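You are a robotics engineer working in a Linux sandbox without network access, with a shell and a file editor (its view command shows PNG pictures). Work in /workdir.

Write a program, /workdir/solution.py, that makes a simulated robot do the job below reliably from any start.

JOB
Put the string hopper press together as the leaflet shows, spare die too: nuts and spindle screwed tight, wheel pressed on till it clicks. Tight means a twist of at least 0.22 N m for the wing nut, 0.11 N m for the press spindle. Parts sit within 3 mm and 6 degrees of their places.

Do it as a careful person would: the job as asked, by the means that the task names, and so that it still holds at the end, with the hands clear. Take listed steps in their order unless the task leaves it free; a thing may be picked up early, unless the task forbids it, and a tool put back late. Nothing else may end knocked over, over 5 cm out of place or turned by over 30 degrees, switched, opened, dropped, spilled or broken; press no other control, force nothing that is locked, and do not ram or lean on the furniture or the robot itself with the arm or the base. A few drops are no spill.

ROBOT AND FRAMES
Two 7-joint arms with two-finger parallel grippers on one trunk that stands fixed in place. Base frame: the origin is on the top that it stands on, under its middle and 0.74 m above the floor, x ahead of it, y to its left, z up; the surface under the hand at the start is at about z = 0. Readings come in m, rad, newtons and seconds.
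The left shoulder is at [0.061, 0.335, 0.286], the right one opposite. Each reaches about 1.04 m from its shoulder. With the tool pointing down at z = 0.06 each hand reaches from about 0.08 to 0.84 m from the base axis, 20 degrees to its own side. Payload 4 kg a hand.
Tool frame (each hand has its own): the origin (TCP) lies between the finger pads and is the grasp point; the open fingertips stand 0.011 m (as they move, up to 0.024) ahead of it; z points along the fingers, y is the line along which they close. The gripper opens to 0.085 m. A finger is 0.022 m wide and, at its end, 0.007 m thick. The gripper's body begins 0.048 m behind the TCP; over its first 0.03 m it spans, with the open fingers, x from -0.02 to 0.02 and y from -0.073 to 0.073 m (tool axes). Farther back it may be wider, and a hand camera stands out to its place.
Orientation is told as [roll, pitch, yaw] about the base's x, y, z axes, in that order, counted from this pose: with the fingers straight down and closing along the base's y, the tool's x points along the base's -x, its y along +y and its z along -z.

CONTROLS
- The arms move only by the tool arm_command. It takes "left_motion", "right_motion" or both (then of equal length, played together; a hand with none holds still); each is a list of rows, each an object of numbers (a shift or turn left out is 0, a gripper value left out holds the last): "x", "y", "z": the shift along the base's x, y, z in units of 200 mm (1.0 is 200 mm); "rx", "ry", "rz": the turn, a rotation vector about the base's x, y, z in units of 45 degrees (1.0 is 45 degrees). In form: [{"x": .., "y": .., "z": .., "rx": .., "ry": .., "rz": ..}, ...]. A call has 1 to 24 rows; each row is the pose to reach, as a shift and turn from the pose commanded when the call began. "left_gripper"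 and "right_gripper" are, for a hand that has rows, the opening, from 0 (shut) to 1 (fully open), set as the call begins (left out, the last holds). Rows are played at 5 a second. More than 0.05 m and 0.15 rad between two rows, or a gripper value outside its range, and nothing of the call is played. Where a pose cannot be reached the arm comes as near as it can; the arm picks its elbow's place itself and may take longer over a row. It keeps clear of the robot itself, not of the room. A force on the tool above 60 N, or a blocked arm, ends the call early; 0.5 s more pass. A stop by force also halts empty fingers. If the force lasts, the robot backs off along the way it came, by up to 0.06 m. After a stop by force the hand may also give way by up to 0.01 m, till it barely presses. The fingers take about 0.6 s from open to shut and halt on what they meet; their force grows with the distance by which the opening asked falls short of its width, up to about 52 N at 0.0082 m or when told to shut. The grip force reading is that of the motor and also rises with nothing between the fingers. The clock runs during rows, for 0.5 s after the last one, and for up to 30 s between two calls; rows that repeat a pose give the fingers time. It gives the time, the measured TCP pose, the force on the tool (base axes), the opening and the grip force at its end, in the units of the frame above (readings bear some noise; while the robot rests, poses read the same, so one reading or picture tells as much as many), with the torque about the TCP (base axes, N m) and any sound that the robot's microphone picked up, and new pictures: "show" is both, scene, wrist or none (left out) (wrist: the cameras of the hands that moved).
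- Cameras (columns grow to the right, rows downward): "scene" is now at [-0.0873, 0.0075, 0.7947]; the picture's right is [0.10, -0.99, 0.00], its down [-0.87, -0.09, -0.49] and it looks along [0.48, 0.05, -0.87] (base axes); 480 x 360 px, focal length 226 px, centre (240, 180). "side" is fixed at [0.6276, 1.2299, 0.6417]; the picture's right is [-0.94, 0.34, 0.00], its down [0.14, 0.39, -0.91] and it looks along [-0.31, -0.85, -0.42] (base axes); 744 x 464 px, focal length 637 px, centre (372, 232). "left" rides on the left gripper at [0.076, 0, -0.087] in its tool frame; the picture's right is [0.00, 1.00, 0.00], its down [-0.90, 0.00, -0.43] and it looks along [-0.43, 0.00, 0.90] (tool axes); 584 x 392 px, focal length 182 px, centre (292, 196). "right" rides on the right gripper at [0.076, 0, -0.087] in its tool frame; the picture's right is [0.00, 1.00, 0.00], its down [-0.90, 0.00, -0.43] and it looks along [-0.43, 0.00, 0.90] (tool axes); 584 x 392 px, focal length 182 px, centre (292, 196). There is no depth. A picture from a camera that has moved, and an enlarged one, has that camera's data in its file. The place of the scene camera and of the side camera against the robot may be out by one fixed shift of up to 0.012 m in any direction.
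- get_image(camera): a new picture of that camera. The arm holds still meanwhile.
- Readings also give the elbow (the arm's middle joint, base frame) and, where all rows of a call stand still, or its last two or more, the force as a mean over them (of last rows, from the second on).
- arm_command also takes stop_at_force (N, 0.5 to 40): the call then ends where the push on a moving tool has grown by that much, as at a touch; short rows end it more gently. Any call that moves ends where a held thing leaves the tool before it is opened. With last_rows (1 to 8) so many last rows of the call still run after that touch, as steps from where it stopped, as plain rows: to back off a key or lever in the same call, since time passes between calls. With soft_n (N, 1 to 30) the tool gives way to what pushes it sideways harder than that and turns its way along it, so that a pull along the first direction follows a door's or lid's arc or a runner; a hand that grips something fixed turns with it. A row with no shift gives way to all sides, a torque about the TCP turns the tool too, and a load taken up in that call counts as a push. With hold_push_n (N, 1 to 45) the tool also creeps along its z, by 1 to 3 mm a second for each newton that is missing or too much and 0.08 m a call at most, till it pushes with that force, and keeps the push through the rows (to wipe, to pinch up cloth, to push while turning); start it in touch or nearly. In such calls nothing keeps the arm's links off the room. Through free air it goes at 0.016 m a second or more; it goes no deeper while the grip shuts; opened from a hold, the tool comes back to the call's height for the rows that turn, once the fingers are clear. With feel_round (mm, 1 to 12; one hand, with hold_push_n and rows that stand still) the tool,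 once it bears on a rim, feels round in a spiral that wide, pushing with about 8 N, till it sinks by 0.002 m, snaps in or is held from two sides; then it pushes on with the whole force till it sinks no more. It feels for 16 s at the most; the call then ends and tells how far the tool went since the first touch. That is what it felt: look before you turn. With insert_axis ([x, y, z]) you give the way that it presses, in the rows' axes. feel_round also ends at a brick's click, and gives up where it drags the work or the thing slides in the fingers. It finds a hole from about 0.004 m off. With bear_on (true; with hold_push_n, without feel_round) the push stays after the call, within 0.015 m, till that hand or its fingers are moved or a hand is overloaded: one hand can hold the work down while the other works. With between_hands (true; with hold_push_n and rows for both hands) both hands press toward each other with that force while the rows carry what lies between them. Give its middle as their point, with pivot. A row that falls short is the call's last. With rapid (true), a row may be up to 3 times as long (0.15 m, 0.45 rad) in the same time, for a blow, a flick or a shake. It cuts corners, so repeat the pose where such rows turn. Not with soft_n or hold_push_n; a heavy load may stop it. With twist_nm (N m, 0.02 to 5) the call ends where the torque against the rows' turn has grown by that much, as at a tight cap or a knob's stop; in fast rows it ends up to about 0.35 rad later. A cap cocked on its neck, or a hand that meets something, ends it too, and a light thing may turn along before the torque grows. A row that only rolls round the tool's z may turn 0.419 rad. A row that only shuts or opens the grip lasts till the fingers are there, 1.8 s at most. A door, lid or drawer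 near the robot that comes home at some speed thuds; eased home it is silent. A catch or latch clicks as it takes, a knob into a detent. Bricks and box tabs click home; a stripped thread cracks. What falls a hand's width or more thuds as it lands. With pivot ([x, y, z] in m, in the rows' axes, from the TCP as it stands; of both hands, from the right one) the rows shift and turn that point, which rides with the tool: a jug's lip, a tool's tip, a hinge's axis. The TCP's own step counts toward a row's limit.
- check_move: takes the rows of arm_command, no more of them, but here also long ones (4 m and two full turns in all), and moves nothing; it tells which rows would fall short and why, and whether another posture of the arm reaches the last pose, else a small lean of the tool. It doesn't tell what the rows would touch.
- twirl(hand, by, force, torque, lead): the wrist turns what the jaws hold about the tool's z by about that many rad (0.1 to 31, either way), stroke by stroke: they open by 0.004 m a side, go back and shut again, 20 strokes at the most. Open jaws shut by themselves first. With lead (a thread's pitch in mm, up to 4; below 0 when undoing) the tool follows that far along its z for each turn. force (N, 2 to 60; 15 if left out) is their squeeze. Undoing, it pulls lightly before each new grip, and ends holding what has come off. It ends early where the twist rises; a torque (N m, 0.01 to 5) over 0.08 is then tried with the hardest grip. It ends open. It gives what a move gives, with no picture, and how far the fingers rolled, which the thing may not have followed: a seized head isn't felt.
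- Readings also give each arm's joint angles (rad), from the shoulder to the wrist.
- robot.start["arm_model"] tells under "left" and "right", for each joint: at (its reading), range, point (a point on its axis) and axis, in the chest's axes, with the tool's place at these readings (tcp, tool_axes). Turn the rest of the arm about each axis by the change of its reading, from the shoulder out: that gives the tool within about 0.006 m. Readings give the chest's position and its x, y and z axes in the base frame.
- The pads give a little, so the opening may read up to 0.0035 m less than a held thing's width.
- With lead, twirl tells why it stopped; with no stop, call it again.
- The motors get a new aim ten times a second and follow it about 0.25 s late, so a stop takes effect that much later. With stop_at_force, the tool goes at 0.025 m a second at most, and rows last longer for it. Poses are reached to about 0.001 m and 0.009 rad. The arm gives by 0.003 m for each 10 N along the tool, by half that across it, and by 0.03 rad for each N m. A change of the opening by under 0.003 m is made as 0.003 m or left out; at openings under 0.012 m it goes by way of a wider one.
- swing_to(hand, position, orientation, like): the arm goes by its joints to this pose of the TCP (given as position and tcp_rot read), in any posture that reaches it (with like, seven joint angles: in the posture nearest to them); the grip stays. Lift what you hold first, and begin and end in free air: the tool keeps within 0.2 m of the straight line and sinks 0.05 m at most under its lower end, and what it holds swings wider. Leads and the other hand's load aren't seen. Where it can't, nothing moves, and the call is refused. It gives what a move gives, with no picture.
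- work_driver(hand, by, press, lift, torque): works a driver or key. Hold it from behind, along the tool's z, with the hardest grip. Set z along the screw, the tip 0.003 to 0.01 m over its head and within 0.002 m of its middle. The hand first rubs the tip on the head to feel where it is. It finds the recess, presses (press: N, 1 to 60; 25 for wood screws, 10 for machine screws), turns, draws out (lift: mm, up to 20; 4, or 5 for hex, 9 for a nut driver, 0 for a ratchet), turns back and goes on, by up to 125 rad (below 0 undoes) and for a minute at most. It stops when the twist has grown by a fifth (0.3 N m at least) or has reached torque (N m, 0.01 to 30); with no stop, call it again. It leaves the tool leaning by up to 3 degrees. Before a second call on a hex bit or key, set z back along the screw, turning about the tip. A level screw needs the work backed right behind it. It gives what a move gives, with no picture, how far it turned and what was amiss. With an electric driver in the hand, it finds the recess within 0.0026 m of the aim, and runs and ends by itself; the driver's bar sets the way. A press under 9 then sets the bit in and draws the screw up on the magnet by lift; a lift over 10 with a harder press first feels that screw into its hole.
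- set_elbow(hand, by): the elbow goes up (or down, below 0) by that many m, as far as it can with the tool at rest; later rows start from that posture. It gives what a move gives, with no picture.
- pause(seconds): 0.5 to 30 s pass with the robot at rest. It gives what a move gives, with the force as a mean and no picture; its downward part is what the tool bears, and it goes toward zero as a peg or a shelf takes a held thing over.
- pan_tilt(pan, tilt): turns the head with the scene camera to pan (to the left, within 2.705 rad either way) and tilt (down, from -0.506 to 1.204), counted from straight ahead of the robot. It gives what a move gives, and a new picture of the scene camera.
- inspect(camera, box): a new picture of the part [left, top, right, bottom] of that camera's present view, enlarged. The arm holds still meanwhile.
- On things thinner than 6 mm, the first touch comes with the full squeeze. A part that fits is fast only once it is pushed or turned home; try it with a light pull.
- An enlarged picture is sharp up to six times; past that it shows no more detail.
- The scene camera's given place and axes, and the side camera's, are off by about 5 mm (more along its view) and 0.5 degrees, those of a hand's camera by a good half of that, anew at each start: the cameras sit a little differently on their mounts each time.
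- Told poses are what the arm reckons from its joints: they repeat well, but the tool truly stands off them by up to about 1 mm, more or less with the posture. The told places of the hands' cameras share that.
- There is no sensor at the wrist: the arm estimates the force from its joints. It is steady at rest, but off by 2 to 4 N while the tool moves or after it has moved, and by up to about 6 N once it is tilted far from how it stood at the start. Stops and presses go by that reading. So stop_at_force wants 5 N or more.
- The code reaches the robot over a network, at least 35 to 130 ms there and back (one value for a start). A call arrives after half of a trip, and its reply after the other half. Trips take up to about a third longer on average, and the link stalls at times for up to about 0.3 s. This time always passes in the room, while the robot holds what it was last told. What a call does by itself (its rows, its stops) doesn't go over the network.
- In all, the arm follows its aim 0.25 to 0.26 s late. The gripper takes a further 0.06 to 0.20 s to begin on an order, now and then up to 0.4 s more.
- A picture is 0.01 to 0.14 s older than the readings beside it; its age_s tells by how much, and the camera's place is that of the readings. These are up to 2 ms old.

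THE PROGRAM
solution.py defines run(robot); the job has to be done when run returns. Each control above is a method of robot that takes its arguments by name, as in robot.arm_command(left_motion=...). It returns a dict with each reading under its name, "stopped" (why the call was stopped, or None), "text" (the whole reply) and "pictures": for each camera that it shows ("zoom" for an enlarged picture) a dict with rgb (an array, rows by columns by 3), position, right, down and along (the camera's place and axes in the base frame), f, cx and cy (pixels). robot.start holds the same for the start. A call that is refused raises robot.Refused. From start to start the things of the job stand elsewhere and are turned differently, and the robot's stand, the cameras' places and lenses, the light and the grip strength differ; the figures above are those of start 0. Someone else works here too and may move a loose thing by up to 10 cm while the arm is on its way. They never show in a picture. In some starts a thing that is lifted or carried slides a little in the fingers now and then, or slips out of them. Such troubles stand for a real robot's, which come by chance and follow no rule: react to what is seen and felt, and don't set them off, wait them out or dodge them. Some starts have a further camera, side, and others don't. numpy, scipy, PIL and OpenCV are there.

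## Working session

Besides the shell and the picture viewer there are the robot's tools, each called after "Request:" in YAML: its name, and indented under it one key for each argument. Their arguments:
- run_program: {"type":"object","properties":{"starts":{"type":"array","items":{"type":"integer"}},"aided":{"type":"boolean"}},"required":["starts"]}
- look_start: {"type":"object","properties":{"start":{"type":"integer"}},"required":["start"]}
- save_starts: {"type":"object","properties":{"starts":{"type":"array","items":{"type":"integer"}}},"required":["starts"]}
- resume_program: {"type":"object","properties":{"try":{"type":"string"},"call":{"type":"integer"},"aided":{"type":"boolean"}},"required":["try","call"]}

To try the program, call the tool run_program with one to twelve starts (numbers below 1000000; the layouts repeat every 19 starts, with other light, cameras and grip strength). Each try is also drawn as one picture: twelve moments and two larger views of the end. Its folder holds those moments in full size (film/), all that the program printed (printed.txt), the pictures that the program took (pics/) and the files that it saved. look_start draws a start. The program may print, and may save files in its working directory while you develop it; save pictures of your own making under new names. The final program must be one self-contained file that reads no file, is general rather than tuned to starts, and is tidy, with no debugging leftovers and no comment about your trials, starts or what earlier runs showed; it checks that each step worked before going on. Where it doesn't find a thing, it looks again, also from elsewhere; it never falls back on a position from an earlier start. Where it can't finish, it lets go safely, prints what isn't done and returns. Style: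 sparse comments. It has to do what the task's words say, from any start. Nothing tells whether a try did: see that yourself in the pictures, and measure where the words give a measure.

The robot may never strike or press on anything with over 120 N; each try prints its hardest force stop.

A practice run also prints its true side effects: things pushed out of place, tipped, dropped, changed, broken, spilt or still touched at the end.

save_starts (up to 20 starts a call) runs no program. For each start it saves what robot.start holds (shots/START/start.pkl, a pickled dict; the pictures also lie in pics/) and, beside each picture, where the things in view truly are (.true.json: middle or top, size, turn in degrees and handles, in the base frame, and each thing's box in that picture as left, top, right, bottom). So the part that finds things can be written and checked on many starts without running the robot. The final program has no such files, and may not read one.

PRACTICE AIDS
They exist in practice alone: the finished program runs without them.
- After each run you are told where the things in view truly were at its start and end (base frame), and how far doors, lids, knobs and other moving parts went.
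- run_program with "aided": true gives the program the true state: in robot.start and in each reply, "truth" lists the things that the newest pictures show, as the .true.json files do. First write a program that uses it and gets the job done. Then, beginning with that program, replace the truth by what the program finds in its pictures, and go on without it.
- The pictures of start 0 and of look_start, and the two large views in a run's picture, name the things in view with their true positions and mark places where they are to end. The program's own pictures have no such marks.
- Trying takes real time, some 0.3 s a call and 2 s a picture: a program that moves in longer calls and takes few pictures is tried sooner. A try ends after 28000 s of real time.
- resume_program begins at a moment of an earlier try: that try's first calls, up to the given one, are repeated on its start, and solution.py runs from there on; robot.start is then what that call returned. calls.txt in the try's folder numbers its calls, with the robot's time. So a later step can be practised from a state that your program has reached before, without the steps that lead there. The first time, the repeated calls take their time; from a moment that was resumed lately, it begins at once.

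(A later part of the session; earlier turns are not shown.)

```bash
cd /workdir; cat dev/src/00_head.py dev/src/40_vision.py dev/src/45_search.py
```

```text
"""Assembles the string hopper press in the order of its leaflet.

Parts are found and measured by fitting models of their shapes to the edges in
the hand cameras' pictures. Grips and arm postures are chosen against the same
models, and every step is checked by sight or by feel before the next begins.
"""
import re
from collections import Counter
from dataclasses import dataclass
from functools import cache, cached_property
from itertools import product

import cv2
import numpy as np
from scipy import ndimage
from scipy.optimize import least_squares
from scipy.sparse.csgraph import dijkstra
from scipy.spatial.distance import cdist
from scipy.spatial.transform import Rotation

MM = 1e-3
DEG = np.pi / 180
X, Y, Z = np.eye(3)
DOWN = np.diag([-1.0, 1.0, -1.0])
HANDS = ("left", "right")


class Setback(Exception):
    """An attempt did not work out and may be tried afresh."""


class Refusal(Setback):
    """The robot did not take a call."""


class Blocked(Setback):
    """A hand met something that was not expected there."""

    def __init__(self, arm):
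        super().__init__(f"something is in the {arm.name} hand's way")
        self.spot = arm.tool[:3, 3]


class Astray(Setback):
    """A thing is not where it was believed to be."""

    def __init__(self, thing, why):
        super().__init__(f"the {thing.shape.name} {why}")
        self.thing = thing


class Missing(Setback):
    """No part of a shape is known to lie anywhere."""

    def __init__(self, shape):
        super().__init__(f"the {shape.name} was not found")


# ---------------------------------------------------------------- geometry

def norm(v):
    return np.sqrt(np.einsum("...i,...i", v, v))


def unit(v):
    return v / np.maximum(norm(v), 1e-12)[..., None]


def turn(rotvec):
    return Rotation.from_rotvec(rotvec).as_matrix()


def rotvec(R):
    return Rotation.from_matrix(R).as_rotvec()


def frame(p=(0, 0, 0), R=np.eye(3)):
    T = np.eye(4)
    T[:3, :3], T[:3, 3] = R, p
    return T


def spin(angle):
    return frame(R=turn(angle * Z))


def inverse(T):
    return np.linalg.inv(T)


def carry(T, points):
    return points @ np.swapaxes(T[..., :3, :3], -1, -2) + (T[:3, 3] if T.ndim == 2 else T[..., None, :3, 3])


def shifted(T, offset):
    T = T.copy()
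    T[..., :3, 3] += offset
    return T


def twisted(T, twist, about):
    R = turn(twist[3:])
    return frame(about + twist[:3] - R @ about, R) @ T


def swing_between(a, b):
    """The least rotation that takes direction a to direction b."""
    axis = np.cross(a, b)
    return turn(unit(axis) * np.arctan2(norm(axis), a @ b))


def angle_between(a, b):
    return np.arctan2(norm(np.cross(a, b)), (a * b).sum(-1))


def heading(angle):
    return np.array([np.cos(angle), np.sin(angle), 0.0])


def along(a, b, step):
    n = max(1, int(round(norm(b - a) / step)))
    return a + (np.arange(n)[:, None] + 0.5) / n * (b - a)


# ------------------------------------------------------------------ vision

HUES = {"red": (-15, 10, 0.45), "copper": (8, 30, 0.42), "wood": (20, 44, 0.3), "brass": (31, 75, 0.38), "blue": (190, 230, 0.3)}


class View:
    """A picture from a hand's camera."""

    def __init__(self, picture, arm):
        self.arm, self.rgb = arm, np.ascontiguousarray(picture["rgb"])
        self.f, self.centre = picture["f"], np.array([picture["cx"], picture["cy"]]) - 0.5
        axes = np.array([picture["right"], picture["down"], picture["along"]]).T
        self.told = frame(picture["position"], turn(rotvec(axes)))
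        self.robot = arm.robot_in_sight()

    @property
    def pose(self):
        return self.told @ self.arm.camera_error

    @cached_property
    def image(self):
        return cv2.GaussianBlur(self.rgb.astype(np.float32), (0, 0), 0.7)

    def project(self, points):
        local = carry(inverse(self.pose), points)
        return self.centre + self.f * local[..., :2] / np.maximum(local[..., 2:], 1e-3), local

    def contains(self, uv, border=3):
        return ((uv > border) & (uv < np.array(self.rgb.shape[1::-1]) - 1 - border)).all(-1)

    def sees(self, points, things=()):
        eye = self.pose[:3, 3]
        seen = self.contains(self.project(points)[0]) & ~behind(self.robot, points, eye)
        for thing in things:
            if seen.any():
                seen[seen] = ~thing.blocks(points[seen], eye)
        return seen

    def outline(self, thing, others=(), spacing=4.0):
        """The thing's visible edges: points, their pixels, the pixels' normals and the normal shift per metre."""
        eye = self.pose[:3, 3]
        step = max(spacing * norm(thing.middle - eye) / self.f, 0.8 * MM)
        points, tangents = thing.shape.edges(carry(inverse(thing.pose), eye), step)
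        points, tangents = carry(thing.pose, points), tangents @ thing.pose[:3, :3].T
        seen = self.sees(points, [thing, *others]) & (norm(np.cross(unit(points - eye), tangents)) > 0.25)
        points, tangents = points[seen], tangents[seen]
        uv, local = self.project(points)
        ways = unit(self.project(points + 1e-4 * tangents)[0] - uv)
        normals = np.c_[-ways[:, 1], ways[:, 0]]
        slopes = np.c_[normals, -(normals * local[:, :2]).sum(1) / local[:, 2]] * self.f / local[:, 2:]
        return points, uv, normals, slopes @ self.pose[:3, :3].T

    def crossings(self, uv, normals, half):
        """Strength (0 to 1) and offset of the edges that cross each normal within half pixels."""
        across, aside = np.arange(-half - 2, half + 3), np.arange(-2, 3)
        at = (uv[:, None, None] + across[:, None, None] * normals[:, None, None]
              + aside[:, None] * (normals[:, ::-1] * [1, -1])[:, None, None]).astype(np.float32)
        colours = cv2.remap(self.image, at.reshape(len(uv), -1, 2), None, cv2.INTER_LINEAR, borderMode=cv2.BORDER_REPLICATE)
        colours = colours.reshape(len(uv), len(across), len(aside), 3)
        steps = colours[:, 2:] - colours[:, :-2]
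        slope = norm(steps.mean(2))
        ragged = norm(steps.std(2))[:, 1:-1]
        before, peak, after = slope[:, :-2], slope[:, 1:-1], slope[:, 2:]
        floor = self.grain + 0.03 * colours[:, 2:-2].mean((2, 3)) + 1.5 * ragged
        strength = np.where((peak > before) & (peak >= after), peak ** 2 / (peak ** 2 + floor ** 2), 0)
        return strength, across[2:-2] + 0.5 * (after - before) / np.maximum(2 * peak - before - after, 1e-6) * (strength > 0)

    @cached_property
    def grain(self):
        return 2.0 + 2.5 * np.median(norm(self.image[::4, 2::4] - self.image[::4, :-2:4]))

    def onto(self, uv, height):
        """Where the pixels' rays meet the level plane at that height."""
        rays = np.c_[(uv - self.centre) / self.f, np.ones(len(uv))] @ self.pose[:3, :3].T
        return self.pose[:3, 3] + rays * (height - self.pose[2, 3]) / np.minimum(rays[:, 2:], -1e-3)

    def brush(self, width):
        """A square of pixels that is about so wide on the table."""
        distance = norm(self.onto(np.array([self.rgb.shape[1::-1]]) / 2, 0.02)[0] - self.pose[:3, 3])
        return np.ones((2 * int(np.clip(width * self.f / distance / 2, 1, 15)) + 1,) * 2, np.uint8)

    @cached_property
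    def gradient(self):
        """Edge strength (0 to 1) and the direction across the edge at each pixel."""
        gx, gy = (cv2.Sobel(self.image, cv2.CV_32F, i, 1 - i) / 4 for i in (1, 0))
        a, b = (cv2.GaussianBlur(g.sum(2), (0, 0), 1) for g in (gx * gx - gy * gy, 2 * gx * gy))
        power = np.hypot(a, b)
        return power / (power + (self.grain + 0.04 * self.image.mean(2)) ** 2), np.arctan2(b, a) / 2

    @cached_property
    def edge_maps(self):
        """Edge strength in each of twelve directions, widened a little."""
        strength, angle = self.gradient
        maps = [cv2.dilate(strength * np.cos(angle - k * np.pi / 12) ** 16, self.brush(3 * MM)) for k in range(12)]
        return np.pad(np.array(maps, np.float32)[:, 1:-1, 1:-1], ((0, 0), (1, 1), (1, 1)))

    @cached_property
    def colours(self):
        hue, saturation, _ = cv2.split(cv2.cvtColor(self.image / 255, cv2.COLOR_RGB2HSV))
        return {name: ((hue - lo) % 360 < hi - lo) & (saturation > least) for name, (lo, hi, least) in HUES.items()}

    def silhouette(self, points):
        mask = np.zeros(self.rgb.shape[:2], np.uint8)
        uv, local = self.project(points)
        if (local[:, 2] > 0.01).any():
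            cv2.fillConvexPoly(mask, cv2.convexHull(np.round(uv[local[:, 2] > 0.01]).astype(np.int32)), 1)
        return mask

    def unexplained(self, things):
        """Pixels of edges that belong neither to the things nor to the robot."""
        known = np.zeros(self.rgb.shape[:2], np.uint8)
        for thing in things:
            if thing.shape in (MAT, FIXTURES, STAND):
                u, v = np.round(self.outline(thing, spacing=3)[1]).astype(int).T
                known[v, u] = 1
            else:
                known |= self.silhouette(thing.points)
        strange = (self.gradient[0] > 0.55) & (cv2.dilate(known, self.brush(10 * MM)) == 0)
        strange[strange] = self.sees(self.onto(np.argwhere(strange)[:, ::-1], -0.04))
        return strange


@dataclass
class Fit:
    thing: Thing
    score: float = 0.0
    count: int = 0
    information: np.ndarray = None


def spread(shift, tilt, axes=np.eye(3), lever=np.zeros(3)):
    """How far a pose may be off, in mm and degrees along the given axes; lever leads from the pivot to its middle."""
    freedom = np.kron(np.eye(2), axes) * np.r_[np.broadcast_to(shift, 3) * MM, np.broadcast_to(tilt, 3) * DEG]
    freedom[:3, 3:] = np.cross(freedom[3:, 3:].T, lever).T
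    return freedom


def fit(thing, views, freedom, others=(), reach=5 * MM, rounds=3):
    """Move the thing, within freedom, so that its edges fall on those in the views."""
    rng = np.random.default_rng(0)
    about, u, result = thing.middle, np.zeros(6), Fit(thing)
    for stage in range(rounds):
        now = Thing(thing.shape, twisted(thing.pose, freedom @ u, about))
        outlines = [(v, *o) for v in views if v for o in [v.outline(now, others)] if len(o[0]) > 3]
        if not outlines:
            return Fit(now)
        slopes = np.concatenate([o[4] for o in outlines])
        scale = norm(slopes)
        half = int(np.clip(np.median(scale) * reach, 4, 70))
        strength, offset = map(np.concatenate, zip(*(v.crossings(uv, n, half) for v, _, uv, n, _ in outlines)))
        rates = np.c_[slopes, np.cross(np.concatenate([o[1] for o in outlines]) - now.middle, slopes)]
        J, fine = rates @ freedom, np.maximum(0.7, 0.15 * MM * scale)[:, None]
        width, starts = max(half / 7, 0.8), np.zeros((1, 6))
        if stage == 0:
            blurred = np.minimum(ndimage.gaussian_filter1d(strength, width, axis=1) * width * 2.5, 1)
            blurred = np.pad(blurred, ((0, 0), (1, 1)), constant_values=blurred.mean())
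            tries = np.r_[starts, rng.uniform(-2, 2, (1200, 6)) * rng.uniform(0.3, 1, (1200, 1))]
            some = np.arange(0, len(J), 1 + len(J) // 300)
            cells = np.clip(np.round(tries @ J[some].T).astype(int) + half + 1, 0, 2 * half + 2)
            starts = np.r_[starts, tries[np.argsort(-blurred[some, cells].mean(1))[:7]]]
        keep = np.argsort(-strength, axis=1)[:, :8]
        strength, offset = np.take_along_axis(strength, keep, 1), np.take_along_axis(offset, keep, 1)
        best = -np.inf
        for du in starts:
            for sigma in np.geomspace(1.2 * width, 0.5, 10):
                sigma = np.maximum(sigma, fine)
                weights = strength * np.exp(-0.5 * ((offset - (J @ du)[:, None]) / sigma) ** 2)
                total = weights.sum(1) + 1e-12
                trust = total / (total + 0.25) / (2 * sigma[:, 0]) ** 2
                du = np.linalg.solve(J.T @ (trust[:, None] * J) + np.eye(6),
                                     J.T @ (trust * (weights * offset).sum(1) / total) - u)
            score = (strength * np.exp(-0.5 * ((offset - (J @ du)[:, None]) / (1.3 * fine)) ** 2)).max(1).mean()
            merit = score - 0.002 * ((u + du) ** 2).sum()
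            if merit > best:
                best, chosen = merit, (du, score, rates.T @ (trust[:, None] * rates))
        u, reach = u + chosen[0], min(reach, 1.2 * MM)
        result = Fit(Thing(thing.shape, twisted(thing.pose, freedom @ u, about)), chosen[1], len(J), chosen[2])
    return result


def calibrate(arm, stand, views):
    """Set where the arm's camera truly sits, from views of the stand with the hand turned; the stand's pose."""
    for reach, freedom in ((9 * MM, spread(4, 0.7)), (3 * MM, spread(1, 0.3))):
        fits = [fit(stand, [v], freedom, reach=reach) for v in views]
        seen = [(v.told, inverse(v.pose) @ f.thing.pose, f) for v, f in zip(views, fits) if f.score > 0.25]
        if len(seen) < 2:
            raise Setback("the stand was not seen well enough to calibrate a camera")
        slop = spread(0.25, 0.04) ** 2
        weights = [np.linalg.inv(np.linalg.cholesky(np.linalg.inv(f.information + np.eye(6)) + slop)) for *_, f in seen]

        def unpack(x):
            return frame(x[:3], turn(x[3:6])), twisted(stand.pose, np.r_[x[6:8], 0, 0, 0, x[8]], stand.middle)

        def misses(x):
            error, pose = unpack(x)
            rows = [x[:3] / (5 * MM), x[3:6] / (0.5 * DEG)]
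            for (told, relative, _), weight in zip(seen, weights):
                T = told @ error @ relative
                rows.append(weight @ np.r_[carry(T, STAND.middle) - carry(pose, STAND.middle), rotvec(T[:3, :3] @ pose[:3, :3].T)])
            return np.concatenate(rows)

        solution = least_squares(misses, np.zeros(9), x_scale=1e-3, loss="soft_l1", f_scale=2)
        arm.camera_error, pose = unpack(solution.x)
        stand = Thing(STAND, pose)
    return stand



# ---------------------------------------------------------- finding things

FOUND, LIKELY, SURE = 0.24, 0.42, 0.5
ROLLERS = (SHORT_SPACER, LONG_SPACER, BARREL, PISTON, SPINDLE, NUT)


def find_plate(shape, colour, views, height, keep=lambda points: points):
    """The rectangular thing whose top, at that height, is the largest patch of its colour."""
    cell, corner = 4 * MM, np.array([-0.1, -0.9])
    ground = np.zeros((250, 450), np.uint8)
    for view in views:
        points = keep(view.onto(np.argwhere(view.colours[colour])[::2, ::-1], height))
        cells = ((points[:, :2] - corner) / cell).astype(int)
        ground[tuple(cells[((cells >= 0) & (cells < ground.shape)).all(1)].T)] = 1
    ground = cv2.morphologyEx(cv2.morphologyEx(ground, cv2.MORPH_CLOSE, np.ones((3, 3))), cv2.MORPH_OPEN, np.ones((7, 7)))
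    patches, count = ndimage.label(ground)
    if not count:
        raise Setback(f"the {shape.name} was not seen")
    sizes = np.bincount(patches.ravel())
    sizes[0] = 0
    chosen = sizes > (0.1 if shape is MAT else 0.99) * sizes.max()
    middle, _, angle = cv2.minAreaRect(np.argwhere(chosen[patches]).astype(np.float32))
    at = np.r_[corner + (np.array(middle) + 0.5) * cell, MAT_TOP]
    guesses = [Thing(shape, frame(at, turn((angle + quarter) * DEG * Z))) for quarter in (0, 90, 180, 270)]
    guesses = [g for g in guesses if shape is not MAT or g.pose[0, 0] > 0.7]
    best = max((fit(g, views, spread((7, 7, 3), (0, 0, 2)), reach=0.02) for g in guesses), key=lambda f: f.score)
    if best.score < 0.2:
        raise Setback(f"the {shape.name} was not recognised")
    best.thing.pose[2, 3] = MAT_TOP
    return best.thing


def headroom(thing, supports):
    """How far the thing could sink before it lay on one of the supports or on the table."""
    supports = [t for t in supports if t.shape in (MAT, FIXTURES, STAND)]
    points = thing.points
    lowest = points[:, 2].min()
    points = points[points[:, 2] < lowest + 0.03]
    points = points[::1 + len(points) // 200]
    levels = np.arange(0.06, -0.0005, -0.001)
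    balls = np.concatenate([points + (levels - lowest)[:, None, None] * Z, np.zeros((len(levels), len(points), 1))], -1)
    touching = gap_to(supports, balls, 0.002) < -0.3 * MM
    return lowest - (levels[touching].max() + 0.001 if touching.any() else 0)


def attitudes(shape, any_way):
    """Orientations in which the shape is likely to lie, or all."""
    def round_about(tilt, rolls):
        arc = np.pi if (shape.order == 2 and tilt == 0) or (shape.reversible and tilt == 90) else 2 * np.pi
        n = max(1, int(arc * shape.radius * max(abs(np.sin(tilt * DEG)), shape.order == 2) / 0.006))
        return [turn(arc * i / n * Z) @ turn(tilt * DEG * X) @ turn(roll * DEG * Z) for i in range(n) for roll in rolls]

    rolls = {NUT: range(0, 180, 30), WHEEL: (0, 22)}.get(shape, (0,))
    if any_way:
        return [R for tilt in range(0, 91 if shape.reversible else 181, 15) for R in round_about(tilt, rolls)]
    if shape in ROLLERS:
        tilts = {BARREL: (0, 90, 180), SPINDLE: (90,)}.get(shape, (0, 90))
        return [R for tilt in tilts for R in round_about(tilt, (0,))]
    return [R for tilt in ((0,) if shape.order == 2 else (0, 18)) for R in round_about(tilt, rolls)]


def hunt(shape, spot, view, maps, supports, any_way):
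    """Rough poses near the spot where the shape's edges match the view's edge maps, with their scores."""
    reach, guesses = 0.8 * shape.radius + 0.012, []
    steps = np.arange(-reach, reach, 0.003)
    shifts = np.stack(np.meshgrid(steps, steps), -1).reshape(-1, 2).astype(np.float32)
    shifts = shifts[norm(shifts) < reach]
    _, rows, columns = maps.shape
    for R in attitudes(shape, any_way):
        thing = Thing.about(shape, spot, R)
        thing.pose[2, 3] += MAT_TOP - thing.points[:, 2].min()
        points, uv, normals, _ = view.outline(thing, spacing=6)
        if len(points) > 12:
            points, uv, normals = (a[::1 + len(points) // 80] for a in (points, uv, normals))
            ways = np.round(np.arctan2(normals[:, 1], normals[:, 0]) * 12 / np.pi).astype(np.int32) % 12
            slopes = (view.project(points + 0.01 * np.eye(3)[:2, None])[0] - uv).astype(np.float32) * 100
            u, v = (np.clip(shifts @ slopes[..., i] + (uv[:, i] + 0.5).astype(np.float32), 0, size - 1).astype(np.int32)
                    for i, size in enumerate((columns, rows)))
            scores = maps.take((ways * rows + v) * columns + u).mean(1)
            guesses.append((scores.max(), Thing(shape, shifted(thing.pose, np.r_[shifts[scores.argmax()], 0]))))
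    distinct = []
    for score, thing in sorted(guesses, key=lambda g: -g[0]):
        if len(distinct) < 4 and all(angle_between(thing.axis, t.axis) > 16 * DEG for _, t in distinct):
            ray = thing.middle - view.pose[:3, 3]
            thing.pose[:3, 3] -= ray / ray[2] * headroom(thing, supports)
            distinct.append((score, thing))
    return distinct


def refine(thing, views, others, shift=3.0, tilt=6.0):
    """Fit a part that lies loose; where it rests square on a level support, it is held to that."""
    twist, supports = 10.0 if thing.shape.order else 0.0, others
    others = [t for t in others if t.shape is not MAT]
    axes = thing.pose[:3, :3]
    freedom = spread((shift, shift, min(shift, 2.5)), 0)
    freedom[3:, 3:] = axes * np.array([tilt, tilt, twist / (5 if thing.shape.radius > 0.06 else 1)]) * DEG
    free = fit(thing, views, freedom, others, reach=(2 * shift + 2) * MM)
    free.score -= 0.05 * np.clip(-headroom(free.thing, supports) / MM - 2.5, 0, 4)
    axis = free.thing.axis
    standing = abs(axis[2]) > 0.7
    if not standing and not thing.shape.order:
        side = unit(np.cross(Z, axis))
        free.thing = Thing.about(thing.shape, free.thing.middle, np.c_[side, np.cross(axis, side), axis])
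    square = np.sign(axis[2]) * Z if standing else unit(axis * [1, 1, 0])
    if angle_between(axis, square) < 25 * DEG:
        level = Thing.about(thing.shape, free.thing.middle, swing_between(axis, square) @ free.thing.pose[:3, :3])
        sink = headroom(level, supports)
        level.pose[2, 3] -= sink
        freedom = spread((1, 1, 0.5), (0, 0, 2 * (not standing or thing.shape.order > 0)))
        freedom[3:, 3] = square * twist / 2 * DEG * (not standing)
        held = fit(level, views, freedom, others, reach=3 * MM, rounds=2)
        if abs(sink) < 8 * MM and held.score > free.score - (0.15 if angle_between(axis, square) < 4 * DEG else 0.05):
            return held
    return free


def colour_share(colour, points, views):
    masks = [(view, view.silhouette(points) > 0) for view in views]
    return sum(view.colours[colour][mask].sum() for view, mask in masks) / max(sum(mask.sum() for _, mask in masks), 1)


def has_its_colour(thing, views):
    shares = {colour: colour_share(colour, thing.points, views) for colour in ("red", "copper", "wood", "brass")}
    if thing.shape.colour in shares:
        return shares[thing.shape.colour] > 0.2
    return max(shares.values()) < 0.25 or shares["red"] > 0.25


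def novelty(thing, views, strange, others):
    """The share of the thing's outline that lies on edges nothing else accounts for."""
    hits = [strange[v][tuple(np.round(v.outline(thing, others)[1][:, ::-1]).astype(int).T)] for v in views]
    return np.concatenate(hits).mean()


def overlap(a, b):
    return norm(a.middle - b.middle) < a.shape.radius + b.shape.radius and (
        min(a.distance(b.points).min(), b.distance(a.points).min()) < -2 * MM
        or norm(a.middle - b.middle) < 0.01)


def find_parts(wanted, views, known, within, any_way=False):
    """Fits, best first, of the wanted shapes to what the views show beside the known things."""
    wanted, finds, tried = list(wanted), [], []
    strange = {v: v.unexplained(known) for v in views}
    while wanted and len(tried) < 40:
        clouds = {v: v.onto(np.argwhere(strange[v])[::3, ::-1], 0.02) for v in views}
        area = np.concatenate([3 * (norm(c - v.pose[:3, 3]) / v.f / MM) ** 2 for v, c in clouds.items()])
        points = np.concatenate(list(clouds.values()))
        keep = within(points) & np.all([norm(points - spot) > 0.022 for spot in tried], 0)
        points, area = points[keep], area[keep]
        near = cdist(points[::1 + len(points) // 400], points) < 0.025
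        if not len(points) or (near @ area).max() < 150:
            break
        spot = points[near[(near @ area).argmax()]].mean(0)
        tried.append(spot)
        close = sorted((v for v in views if v.sees(spot[None])[0]), key=lambda v: norm(v.project(spot)[0] / v.rgb.shape[1::-1] - 0.5))
        if not close:
            continue
        patch = spot + 0.02 * np.array([heading(a) for a in range(6)])
        maps = close[0].edge_maps * (0.5 + 0.5 * cv2.dilate(np.float32(strange[close[0]]), close[0].brush(7 * MM)))
        shapes = [s for s in dict.fromkeys(wanted) if s.colour not in HUES or colour_share(s.colour, patch, close) > 0.04]
        guesses = sorted((g for s in shapes for g in hunt(s, spot, close[0], maps, known, any_way)), key=lambda g: -g[0])
        guesses = [t for score, t in guesses if score > 0.35 and has_its_colour(t, close)]
        others = known + [f.thing for f in finds]
        fits = [refine(t, close, others) for t in guesses[:10]]
        fits = [f for f in fits if f.score > FOUND and f.count > 30 and abs(headroom(f.thing, known)) < 0.008 + 0.05 * any_way
                and within(f.thing.points).any() and has_its_colour(f.thing, close) and novelty(f.thing, close, strange, others) > 0.3
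                and not any(overlap(f.thing, t) for t in others if t.shape in KIT or t.shape is SOCKET)]
        if fits:
            best = max(fits, key=lambda f: (f.score - 0.12) * sum((strange[v] * v.silhouette(f.thing.points)).sum() for v in close))
            finds.append(best)
            tried.pop()
            strange = {v: strange[v] & v.unexplained([best.thing]) for v in views}
            if best.score > SURE:
                wanted.remove(best.thing.shape)
    return sorted(finds, key=lambda f: -f.score)
```

```bash
cd /workdir; cat dev/src/60_cell.py dev/src/80_job.py; cat dev/show.py; grep -n "spindle" runs/040_start66/log.txt | head -20 | cut -c1-220
```

```text
# ---------------------------------------------------------------- the cell

def gaze(eye, yaw, lean=15 * DEG):
    """The tool pose that has the camera at eye, looking about straight down."""
    R = turn(yaw * Z) @ turn(lean * Y) @ DOWN
    return frame(np.array(eye) - R @ CAMERA_AT, R)


class Cell:
    """The robot and what it knows of the things round it."""

    def __init__(self, robot):
        self.robot, self.readings = robot, robot.start
        self.arms = [Arm(self, hand) for hand in HANDS]
        self.busy = set(self.arms)
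        self.scenery = [Thing(UNEXPLORED, np.eye(4))]
        self.mat = self.socket = self.stand = None
        self.loose, self.fitted, self.clicked = [], [], False
        self.tried, self.misses, self.mirages = Counter(), [], []

    @property
    def holder(self):
        return next((a for a in self.arms if a.held), None)

    def call(self, control, **arguments):
        try:
            reply = getattr(self.robot, control)(**arguments)
        except self.robot.Refused as refusal:
            raise Refusal(f"{control} was refused: {refusal}") from None
        if "left_position" in reply:
            self.readings = reply
        self.clicked |= bool(re.search(r"heard:.*(snap|click)", reply["text"]))
        return reply

    def obstacles(self, but=None):
        return [t for t in (*self.scenery, self.stand, *self.fitted, *self.loose, *self.mirages) if t is not None and t is not but]

    def reach(self, arm, poses):
        """Swing the arm to the handiest of the tool poses; whether there was one."""
        poses = poses[gap_to(self.obstacles(), carry_balls(poses, hand_balls(arm.opening))) > 0.02]
        best = best_stroke(arm, poses[:, None], np.zeros(len(poses)), arm.joints)
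        if best:
            self.swing(arm, best[2], best[1][0])
        return bool(best)

    def swing(self, arm, posture, pose):
        if arm.other in self.busy:
            self.park(arm.other)
        self.busy.add(arm)
        arm.swing(posture, pose)

    def park(self, arm):
        arm.swing(arm.aside[norm(arm.aside - arm.joints).argmin()])
        self.busy.discard(arm)

    def overview(self, arm, x, y):
        """A picture from above of the strip of table across y, or None."""
        if not self.reach(arm, np.array([gaze((x, y, 0.47), yaw * DEG) for yaw in (90, -90)])):
            return None
        return arm.look(np.array([(x + dx, y + dy, 0) for dx in (-0.28, 0.28) for dy in (-0.17, 0.17)]), 0)

    def survey(self, x=0.33, y=0.0):
        left, right = self.arms
        stops = [(right, -0.43), (right, -0.25), (right, -0.07), (left, 0.47), (left, 0.29), (left, 0.11)]
        views = [self.overview(arm, x, y + across) for arm, across in stops]
        return [v for v in views if v]

    def turning_views(self, arm):
        """Pictures of the stand from above with the hand turned three ways."""
        over = self.stand.pose[:3, 3] + 0.25 * Z
        poses = np.array([frame(over, turn(a * Z) @ DOWN) for a in np.arange(24) * np.pi / 12])
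        _, cost, q = arm.rate(poses[:, None], arm.joints)
        cost = np.where(np.abs(q[..., 6]) > 1.5, cost, np.inf)
        i, j = np.unravel_index(cost.argmin(), cost.shape)
        self.swing(arm, arm.links.follow(q[i, j][None], poses[i])[0][0], poses[i])
        way = -np.sign(arm.wrist)
        views = [arm.look(self.stand.points, 0.015)]
        for rise in (0.07, -0.07):
            arm.check(arm.roll(2 * way))
            arm.check(arm.step(rise * Z))
            views.append(arm.look(self.stand.points, 0.015))
        return views

    def on_bench(self, points):
        return (np.abs(carry(inverse(self.mat.pose), points)[:, :2]) < [0.36, 0.67]).all(1)

    def before_leaflet(self, points):
        return points[carry(inverse(self.mat.pose), points)[:, 0] < 0.18]

    def take_stock(self, shift=0.0):
        """Find the mat, the stand and the parts, and calibrate the hands' cameras."""
        views = self.survey(0.33 + shift, shift)
        self.mat = find_plate(MAT, "blue", views, MAT_TOP)
        self.stand = find_plate(STAND, "red", views, 0.028, self.before_leaflet)
        for arm in self.arms[::1 if self.arms[0] in self.busy else -1]:
            self.stand = calibrate(arm, self.stand, self.turning_views(arm))
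        self.mat = fit(self.mat, views, spread((3, 3, 0), (0, 0, 0.3)), [self.stand]).thing
        self.socket = Thing(SOCKET, self.mat.pose @ frame(np.array(SOCKET_AT) * MM))
        self.scenery = [self.mat, self.socket, *(Thing(s, self.mat.pose) for s in (FIXTURES, LEAFLET, WALL))]
        self.update(views, self.on_bench)

    def free_height(self, part):
        """How far a part has to rise before it can be swung about."""
        over_stand = (np.abs(carry(inverse(self.stand.pose), part.middle)[:2]) < STAND.box[1, :2] + 0.02).all()
        return max((OVER_POSTS if over_stand else LIFT) - part.points[:, 2].min(), 0)

    def missing(self):
        have = [t.shape for t in (*self.loose, *self.fitted, *(a.held for a in self.arms if a.held))]
        return [shape for shape, count in KIT.items() for _ in range(count - have.count(shape))]

    def update(self, views, within, any_way=False):
        """Bring the loose parts in a region up to date with the views."""
        for part in [p for p in self.loose if within(p.middle[None])[0]]:
            seen = refine(part, views, self.obstacles(part))
            if seen.count > 30 and seen.score > LIKELY:
                part.pose = seen.thing.pose
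            elif seen.count > 30:
                self.loose.remove(part)
        known = [t for t in self.obstacles() if t.shape is not WALL]
        for found in find_parts(self.missing(), views, known, within, any_way):
            if found.thing.shape in self.missing():
                self.loose.append(found.thing)

    def doubt(self, part):
        """Note that a close look did not bear a part out. What keeps being seen only from afar is a mirage."""
        self.misses.append(part.middle)
        if (norm(np.array(self.misses) - part.middle) < 0.025).sum() >= 3:
            self.loose.remove(part)
            self.mirages.append(part)

    def review(self, spot, radius=0.16):
        """Look again, from two sides, at what lies round the spot."""
        ring = np.array([spot * [1, 1, 0] + radius * heading(a) for a in np.arange(8) * np.pi / 4])
        arm, views = self.arms[int(spot[1] < 0)], []
        arm.jaws(FULL_OPENING)
        for side in (-0.05, 0.05):
            eye = (np.clip(spot[0], 0.2, 0.5), spot[1] + side, 0.4)
            if self.reach(arm, np.array([gaze(eye, yaw * DEG) for yaw in range(0, 360, 30)])):
                views.append(arm.look(ring))
        if views:
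            self.update(views, lambda p: self.on_bench(p) & (norm((p - spot)[:, :2]) < radius), any_way=True)

    def search(self, shape, attempt):
        """Survey the whole bench again for a shape, from other places than before."""
        for arm in self.arms:
            arm.jaws(FULL_OPENING)
        shift = 0.06 * heading(2.4 * attempt)
        self.update(self.survey(0.3 + shift[0], self.mat.pose[1, 3] + shift[1]), self.on_bench, any_way=True)
        if not any(part.shape is shape for part in self.loose):
            self.misses, self.mirages = [], []

    def refind_stand(self):
        """Look for the stand from high above, with a hand that is free."""
        arm, middle = next(a for a in self.arms if not a.held), self.stand.middle
        poses = [np.array([gaze((np.clip(middle[0], 0.25, 0.4), middle[1] + side, 0.5), yaw * DEG) for yaw in (90, -90)]) for side in (-0.08, 0.08)]
        ring = np.array([middle * [1, 1, 0] + 0.26 * heading(a) for a in np.arange(8) * np.pi / 4])
        views = [arm.look(ring, 0) for T in poses if self.reach(arm, T)]
        fits = [fit(self.stand, views, spread((4, 4, 1), (0, 0, 2)), self.obstacles(self.stand), reach=0.012)]
        if fits[0].score < SURE:
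            fits.append(fit(find_plate(STAND, "red", views, 0.028, self.before_leaflet), views, spread((1, 1, 0.5), (0, 0, 0.3))))
        self.move_stand(max(fits, key=lambda f: f.score).thing.pose)

    def move_stand(self, pose):
        change = pose @ inverse(self.stand.pose)
        for thing in (self.stand, *self.fitted):
            thing.pose = change @ thing.pose


# ----------------------------------------------------------------- the job

ATTEMPTS = 16


@dataclass
class Step:
    """A part, and its seat, rise and slack (see Place) in mm on its host."""
    shape: Shape
    host: Shape
    at: tuple
    rise: float
    slack: float
    fasten: object = None


STEPS = [
    Step(STAR_DIE, STAND, (*SPARE_AT, PLATE_TOP), 6, 6),
    Step(DISH, STAND, (0, POST_Y, PLATE_TOP), 6, 6),
    *(Step(SHORT_SPACER, STAND, (x, POST_Y, PLATE_TOP), 164, 27) for x in (-POST_X, POST_X)),
    Step(BRACKET, STAND, (0, POST_Y, 58), 124, 3),
    Step(NOODLE_DIE, BRACKET, (0, 0, 0), 12, 8),
    Step(BARREL, NOODLE_DIE, (0, 0, 3.7), 14, 4),
    Step(PISTON, BARREL, (0, 0, 26), 36, 8),
    *(Step(LONG_SPACER, STAND, (x, POST_Y, 70), 112, 5) for x in (-POST_X, POST_X)),
    Step(BRIDGE, STAND, (0, POST_Y, 150), 32, 3),
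    *(Step(NUT, STAND, (x, POST_Y, 174), 8, 3.5, screw_nut) for x in (-POST_X, POST_X)),
    Step(SPINDLE, BRIDGE, (0, 0, 1.5), 14.5, 5, screw_spindle),
    Step(WHEEL, SPINDLE, (0, 0, 53.4), 10.6, 3, press_wheel)]


def fetch(cell, shape, place):
    """Get a part of that shape into a hand with a grip that suits the place; the arm."""
    for _ in range(6):
        goal = place
        if not cell.holder:
            plan = choose_plan(cell, shape, place)
            take(plan)
            if (goal := plan.goal) is None:
                set_down(plan.arm)
                cell.review(plan.part.middle)
                continue
            sight_held(plan.arm)
        arm = cell.holder
        if stroke_to(arm, place):
            return arm
        if goal is not place and stroke_to(arm, goal):
            put(arm, goal)
        elif meeting := Errand(cell, arm.held, place).meeting(arm, inverse(arm.grip), arm.opening, arm.joints):
            hand_over(arm, meeting)
        else:
            set_down(arm)
    raise Setback(f"no grip suits the {shape.name}")


def mount(cell, shape, place):
    """Set a part in the place and see that it sits there."""
    cell.clicked = False
    arm = fetch(cell, shape, place)
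    part = arm.held
    put(arm, place)
    if not sits_right(arm, part, 0.3):
        raise Astray(part, "does not sit in its place")
    cell.loose.remove(part)
    cell.fitted.append(part)
    cell.tried.clear()


def place_for(cell, step):
    host = next(t for t in (cell.stand, *cell.fitted) if t.shape is step.host)
    return Place(host, frame(np.array(step.at) * MM), step.rise * MM, step.slack * MM)


def do_step(cell, index):
    step = STEPS[index]
    if len(cell.fitted) == index:
        mount(cell, step.shape, place_for(cell, step))
    if step.fasten:
        step.fasten(cell, cell.fitted[index])


def back_off(arm):
    """Get the hand out into free air, upwards if it holds something."""
    if arm.held:
        arm.step(arm.cell.free_height(arm.held) * Z, stop_at_force=15)
    elif clearance(arm.cell.obstacles(), arm.tool, FULL_OPENING) < 0.008:
        arm.move(backed(arm.tool, 0.04), stop_at_force=12)


def landed_in_place(cell, part, place):
    """Whether a part that went astray over its place is there after all. It counts as fitted if it sits right, else as loose."""
    if norm((part.middle - place.pose[:3, 3])[:2]) > 0.04:
        return False
    if part in cell.loose:
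        cell.loose.remove(part)
    seated = Thing(part.shape, nearest(place.seats(part.shape, 720), part.pose))
    arm = hover(cell, seated, FULL_OPENING)
    sight_stand(arm)
    if sits_right(arm, seated, 0.4):
        cell.fitted.append(seated)
        return True
    views = [arm.look(np.r_[seated.points, seated.points + place.rise * Z], 0.012)]
    guesses = [Thing(part.shape, shifted(seated.pose @ spin(a * DEG), lift * Z))
               for lift in np.arange(0.003, place.rise + 0.005, 0.006) for a in (range(0, 180, 30) if part.shape is NUT else [0])]
    seen = max((fit(guess, views, spread((3, 3, 2), (7, 7, 8)), cell.obstacles()) for guess in guesses), key=lambda f: f.score)
    if seen.score > LIKELY:
        cell.loose.append(seen.thing)
    return seen.score > LIKELY


def recover(cell, index, trouble, attempt):
    """Bring the hands and what is known of the bench to a state from which the step can be tried again."""
    thing = getattr(trouble, "thing", None)
    for arm in list(cell.busy):
        back_off(arm)
        if arm.held and (thing is arm.held or (thing is None and attempt % 2 == 0)):
            thing = arm.held
            set_down(arm)
    if isinstance(trouble, Missing):
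        cell.search(STEPS[index].shape, attempt)
    elif isinstance(trouble, Blocked) and thing is None and not cell.holder:
        cell.review(trouble.spot)
    elif thing is cell.stand or thing in cell.fitted:
        cell.refind_stand()
    elif thing is not None and not landed_in_place(cell, thing, place_for(cell, STEPS[index])):
        cell.review(thing.middle)


def persist(action, remedy):
    """Try the action till it works, with the remedy before each new attempt."""
    trouble = None
    for attempt in range(ATTEMPTS):
        try:
            if trouble:
                remedy(trouble, attempt)
            return action(attempt)
        except Setback as setback:
            trouble = setback
    raise trouble


def stand_clear(cell):
    """Let go of what the hands hold and take them away from the work."""
    for arm in sorted(cell.busy, key=lambda a: a.held is None):
        back_off(arm)
        if arm.held:
            set_down(arm)
        cell.park(arm)


def assemble(cell, todo):
    while todo:
        persist(lambda _: do_step(cell, todo[0]), lambda *how: recover(cell, todo[0], *how))
        todo.pop(0)


def run(robot):
    cell, todo = Cell(robot), list(range(len(STEPS)))
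    try:
        persist(lambda attempt: cell.take_stock(0.03 * (attempt % 3) * (-1) ** attempt), lambda *_: None)
        assemble(cell, todo)
    except Setback as trouble:
        print(f"Stopped: {trouble}. Not done: {', '.join(STEPS[i].shape.name for i in todo)}.")
    try:
        persist(lambda _: stand_clear(cell), lambda *_: None)
    except Setback as trouble:
        print(f"The hands could not be taken clear: {trouble}.")
# usage: show.py run cols item...   item = fit name (e.g. 45_die[:k]) or view number
exec(open('/workdir/dev/off.py').read())
SHAPES={s.name:s for s in list(globals().values()) if isinstance(s,Shape)}
def loadview(run,n):
    z=pickle.load(open(f'{run}/v/{n}.pkl','rb')); z['rgb']=cv2.imdecode(z['rgb'],1)[...,::-1]; a=fake(); a[z['hand']].camera_error=z['error']; return mkview(z,a)
TH=lambda p:Thing(SHAPES[p[0]],p[1])
if __name__=='__main__':
    run,cols=sys.argv[1],int(sys.argv[2]); ims=[]
    for it in sys.argv[3:]:
        if it.isdigit(): ims.append(loadview(run,it).rgb); continue
        it,_,k=it.partition(':'); d=pickle.load(open(f'{run}/f/{it}.pkl','rb'))
        for n in (d['views'] if not k else [d['views'][int(k)]]):
            v=loadview(run,n); o=list(map(TH,d['others']))
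            v2=draw(v,[TH(d['after'])],o); ims.append(v2)
    sheet(ims,cols,'/workdir/pics/a.png')
37:  found      press spindle 0.32 [149.7  90.1  24.7] tilt 90
611:[542 t=931] ==== STEP 13 press spindle
612:[542 t=931] plan press spindle cpu 0.7 from [149.7  90.1  24.7] to top bridge [355.7  13.3 161.5] left 2.22 w 30 z [-0.87, 0.0, -0.5] at [13.6  0.  51.9]
616:[546 t=938] sight_loose press spindle [546] score 0.04 n 366 d [ 4.  -0.3  0.2] r [0. 0. 5.] at [153.7  89.8  24.9] tilt 90.0
617:[546 t=938] !!!! SETBACK the press spindle is not where it was seen
621:[551 t=944] update press spindle [549, 551] score 0.08 n 170 d [-1.9  0.2  0.2] r [0.  0.  3.3] at [147.8  90.3  24.9] tilt 90.0
622:[551 t=944] find_parts ['press spindle'] [549, 551] cpu 2 
623:  found      press spindle 0.31 [56.8 57.2 73.1] tilt 72
624:[551 t=944] ==== STEP 13 press spindle
625:[551 t=944] plan press spindle cpu 1.2 from [56.8 57.2 73.1] to mat [296.4 360.1  10. ] right 6.02 w 8 z [-1.0, 0.0, -0.0] at [19.5  0.  20. ]
634:[560 t=965] sight_loose press spindle [560] score 0.14 n 163 d [-4.1 -4.1  2.7] r [16.2  6.6  0.7] at [52.7 53.1 75.8] tilt 90.0
635:[560 t=965] !!!! SETBACK the press spindle is not where it was seen
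642:[568 t=979] update press spindle [566, 568] score 0.22 n 114 d [-0.7 -3.6  2.9] r [16.3  6.5  0. ] at [56.1 53.7 75.9] tilt 90.0
643:[568 t=979] find_parts ['press spindle'] [566, 568] cpu 2 
644:  found      press spindle 0.25 [59.6 48.1 82.7] tilt 114
645:[568 t=979] ==== STEP 13 press spindle
646:[568 t=979] plan press spindle cpu 0.9 from [59.6 48.1 82.7] to mat [296.4 360.1  10. ] right 5.30 w 8 z [-0.71, 0.0, 0.71] at [13.8  0.   6.2]
651:[573 t=993] sight_loose press spindle [573] score 0.05 n 194 d [ 2.   0.7 -6.8] r [-23.7   2.5   0.4] at [61.6 48.8 75.9] tilt 90.0
652:[573 t=993] !!!! SETBACK the press spindle is not where it was seen
659:[581 t=1007] update press spindle [579, 581] score 0.27 n 110 d [-0.8 -1.7  0.1] r [-0.6  0.1  1.5] at [58.8 46.5 82.7] tilt 113.2
```

```bash
cd /workdir; python3 dev/show.py runs/040_start66 2 546 549 551 560 573 584; ls runs/040_start66 runs/040_start66/film; ls runs/040_start66/v | sort -n | head -20 | tr '\n' ' '
```

```text
runs/040_start66:
calls.txt
f
film
film.png
log.txt
pics
printed.txt
s
solution.py
v

runs/040_start66/film:
00_0s.png
01_40s.png
02_100s.png
03_167s.png
04_234s.png
05_327s.png
06_455s.png
07_636s.png
08_832s.png
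09_1026s.png
10_1202s.png
11_1386s.png
3.pkl 5.pkl 7.pkl 10.pkl 12.pkl 14.pkl 16.pkl 19.pkl 22.pkl 26.pkl 29.pkl 32.pkl 36.pkl 38.pkl 44.pkl 47.pkl 50.pkl 55.pkl 61.pkl 63.pkl 
```

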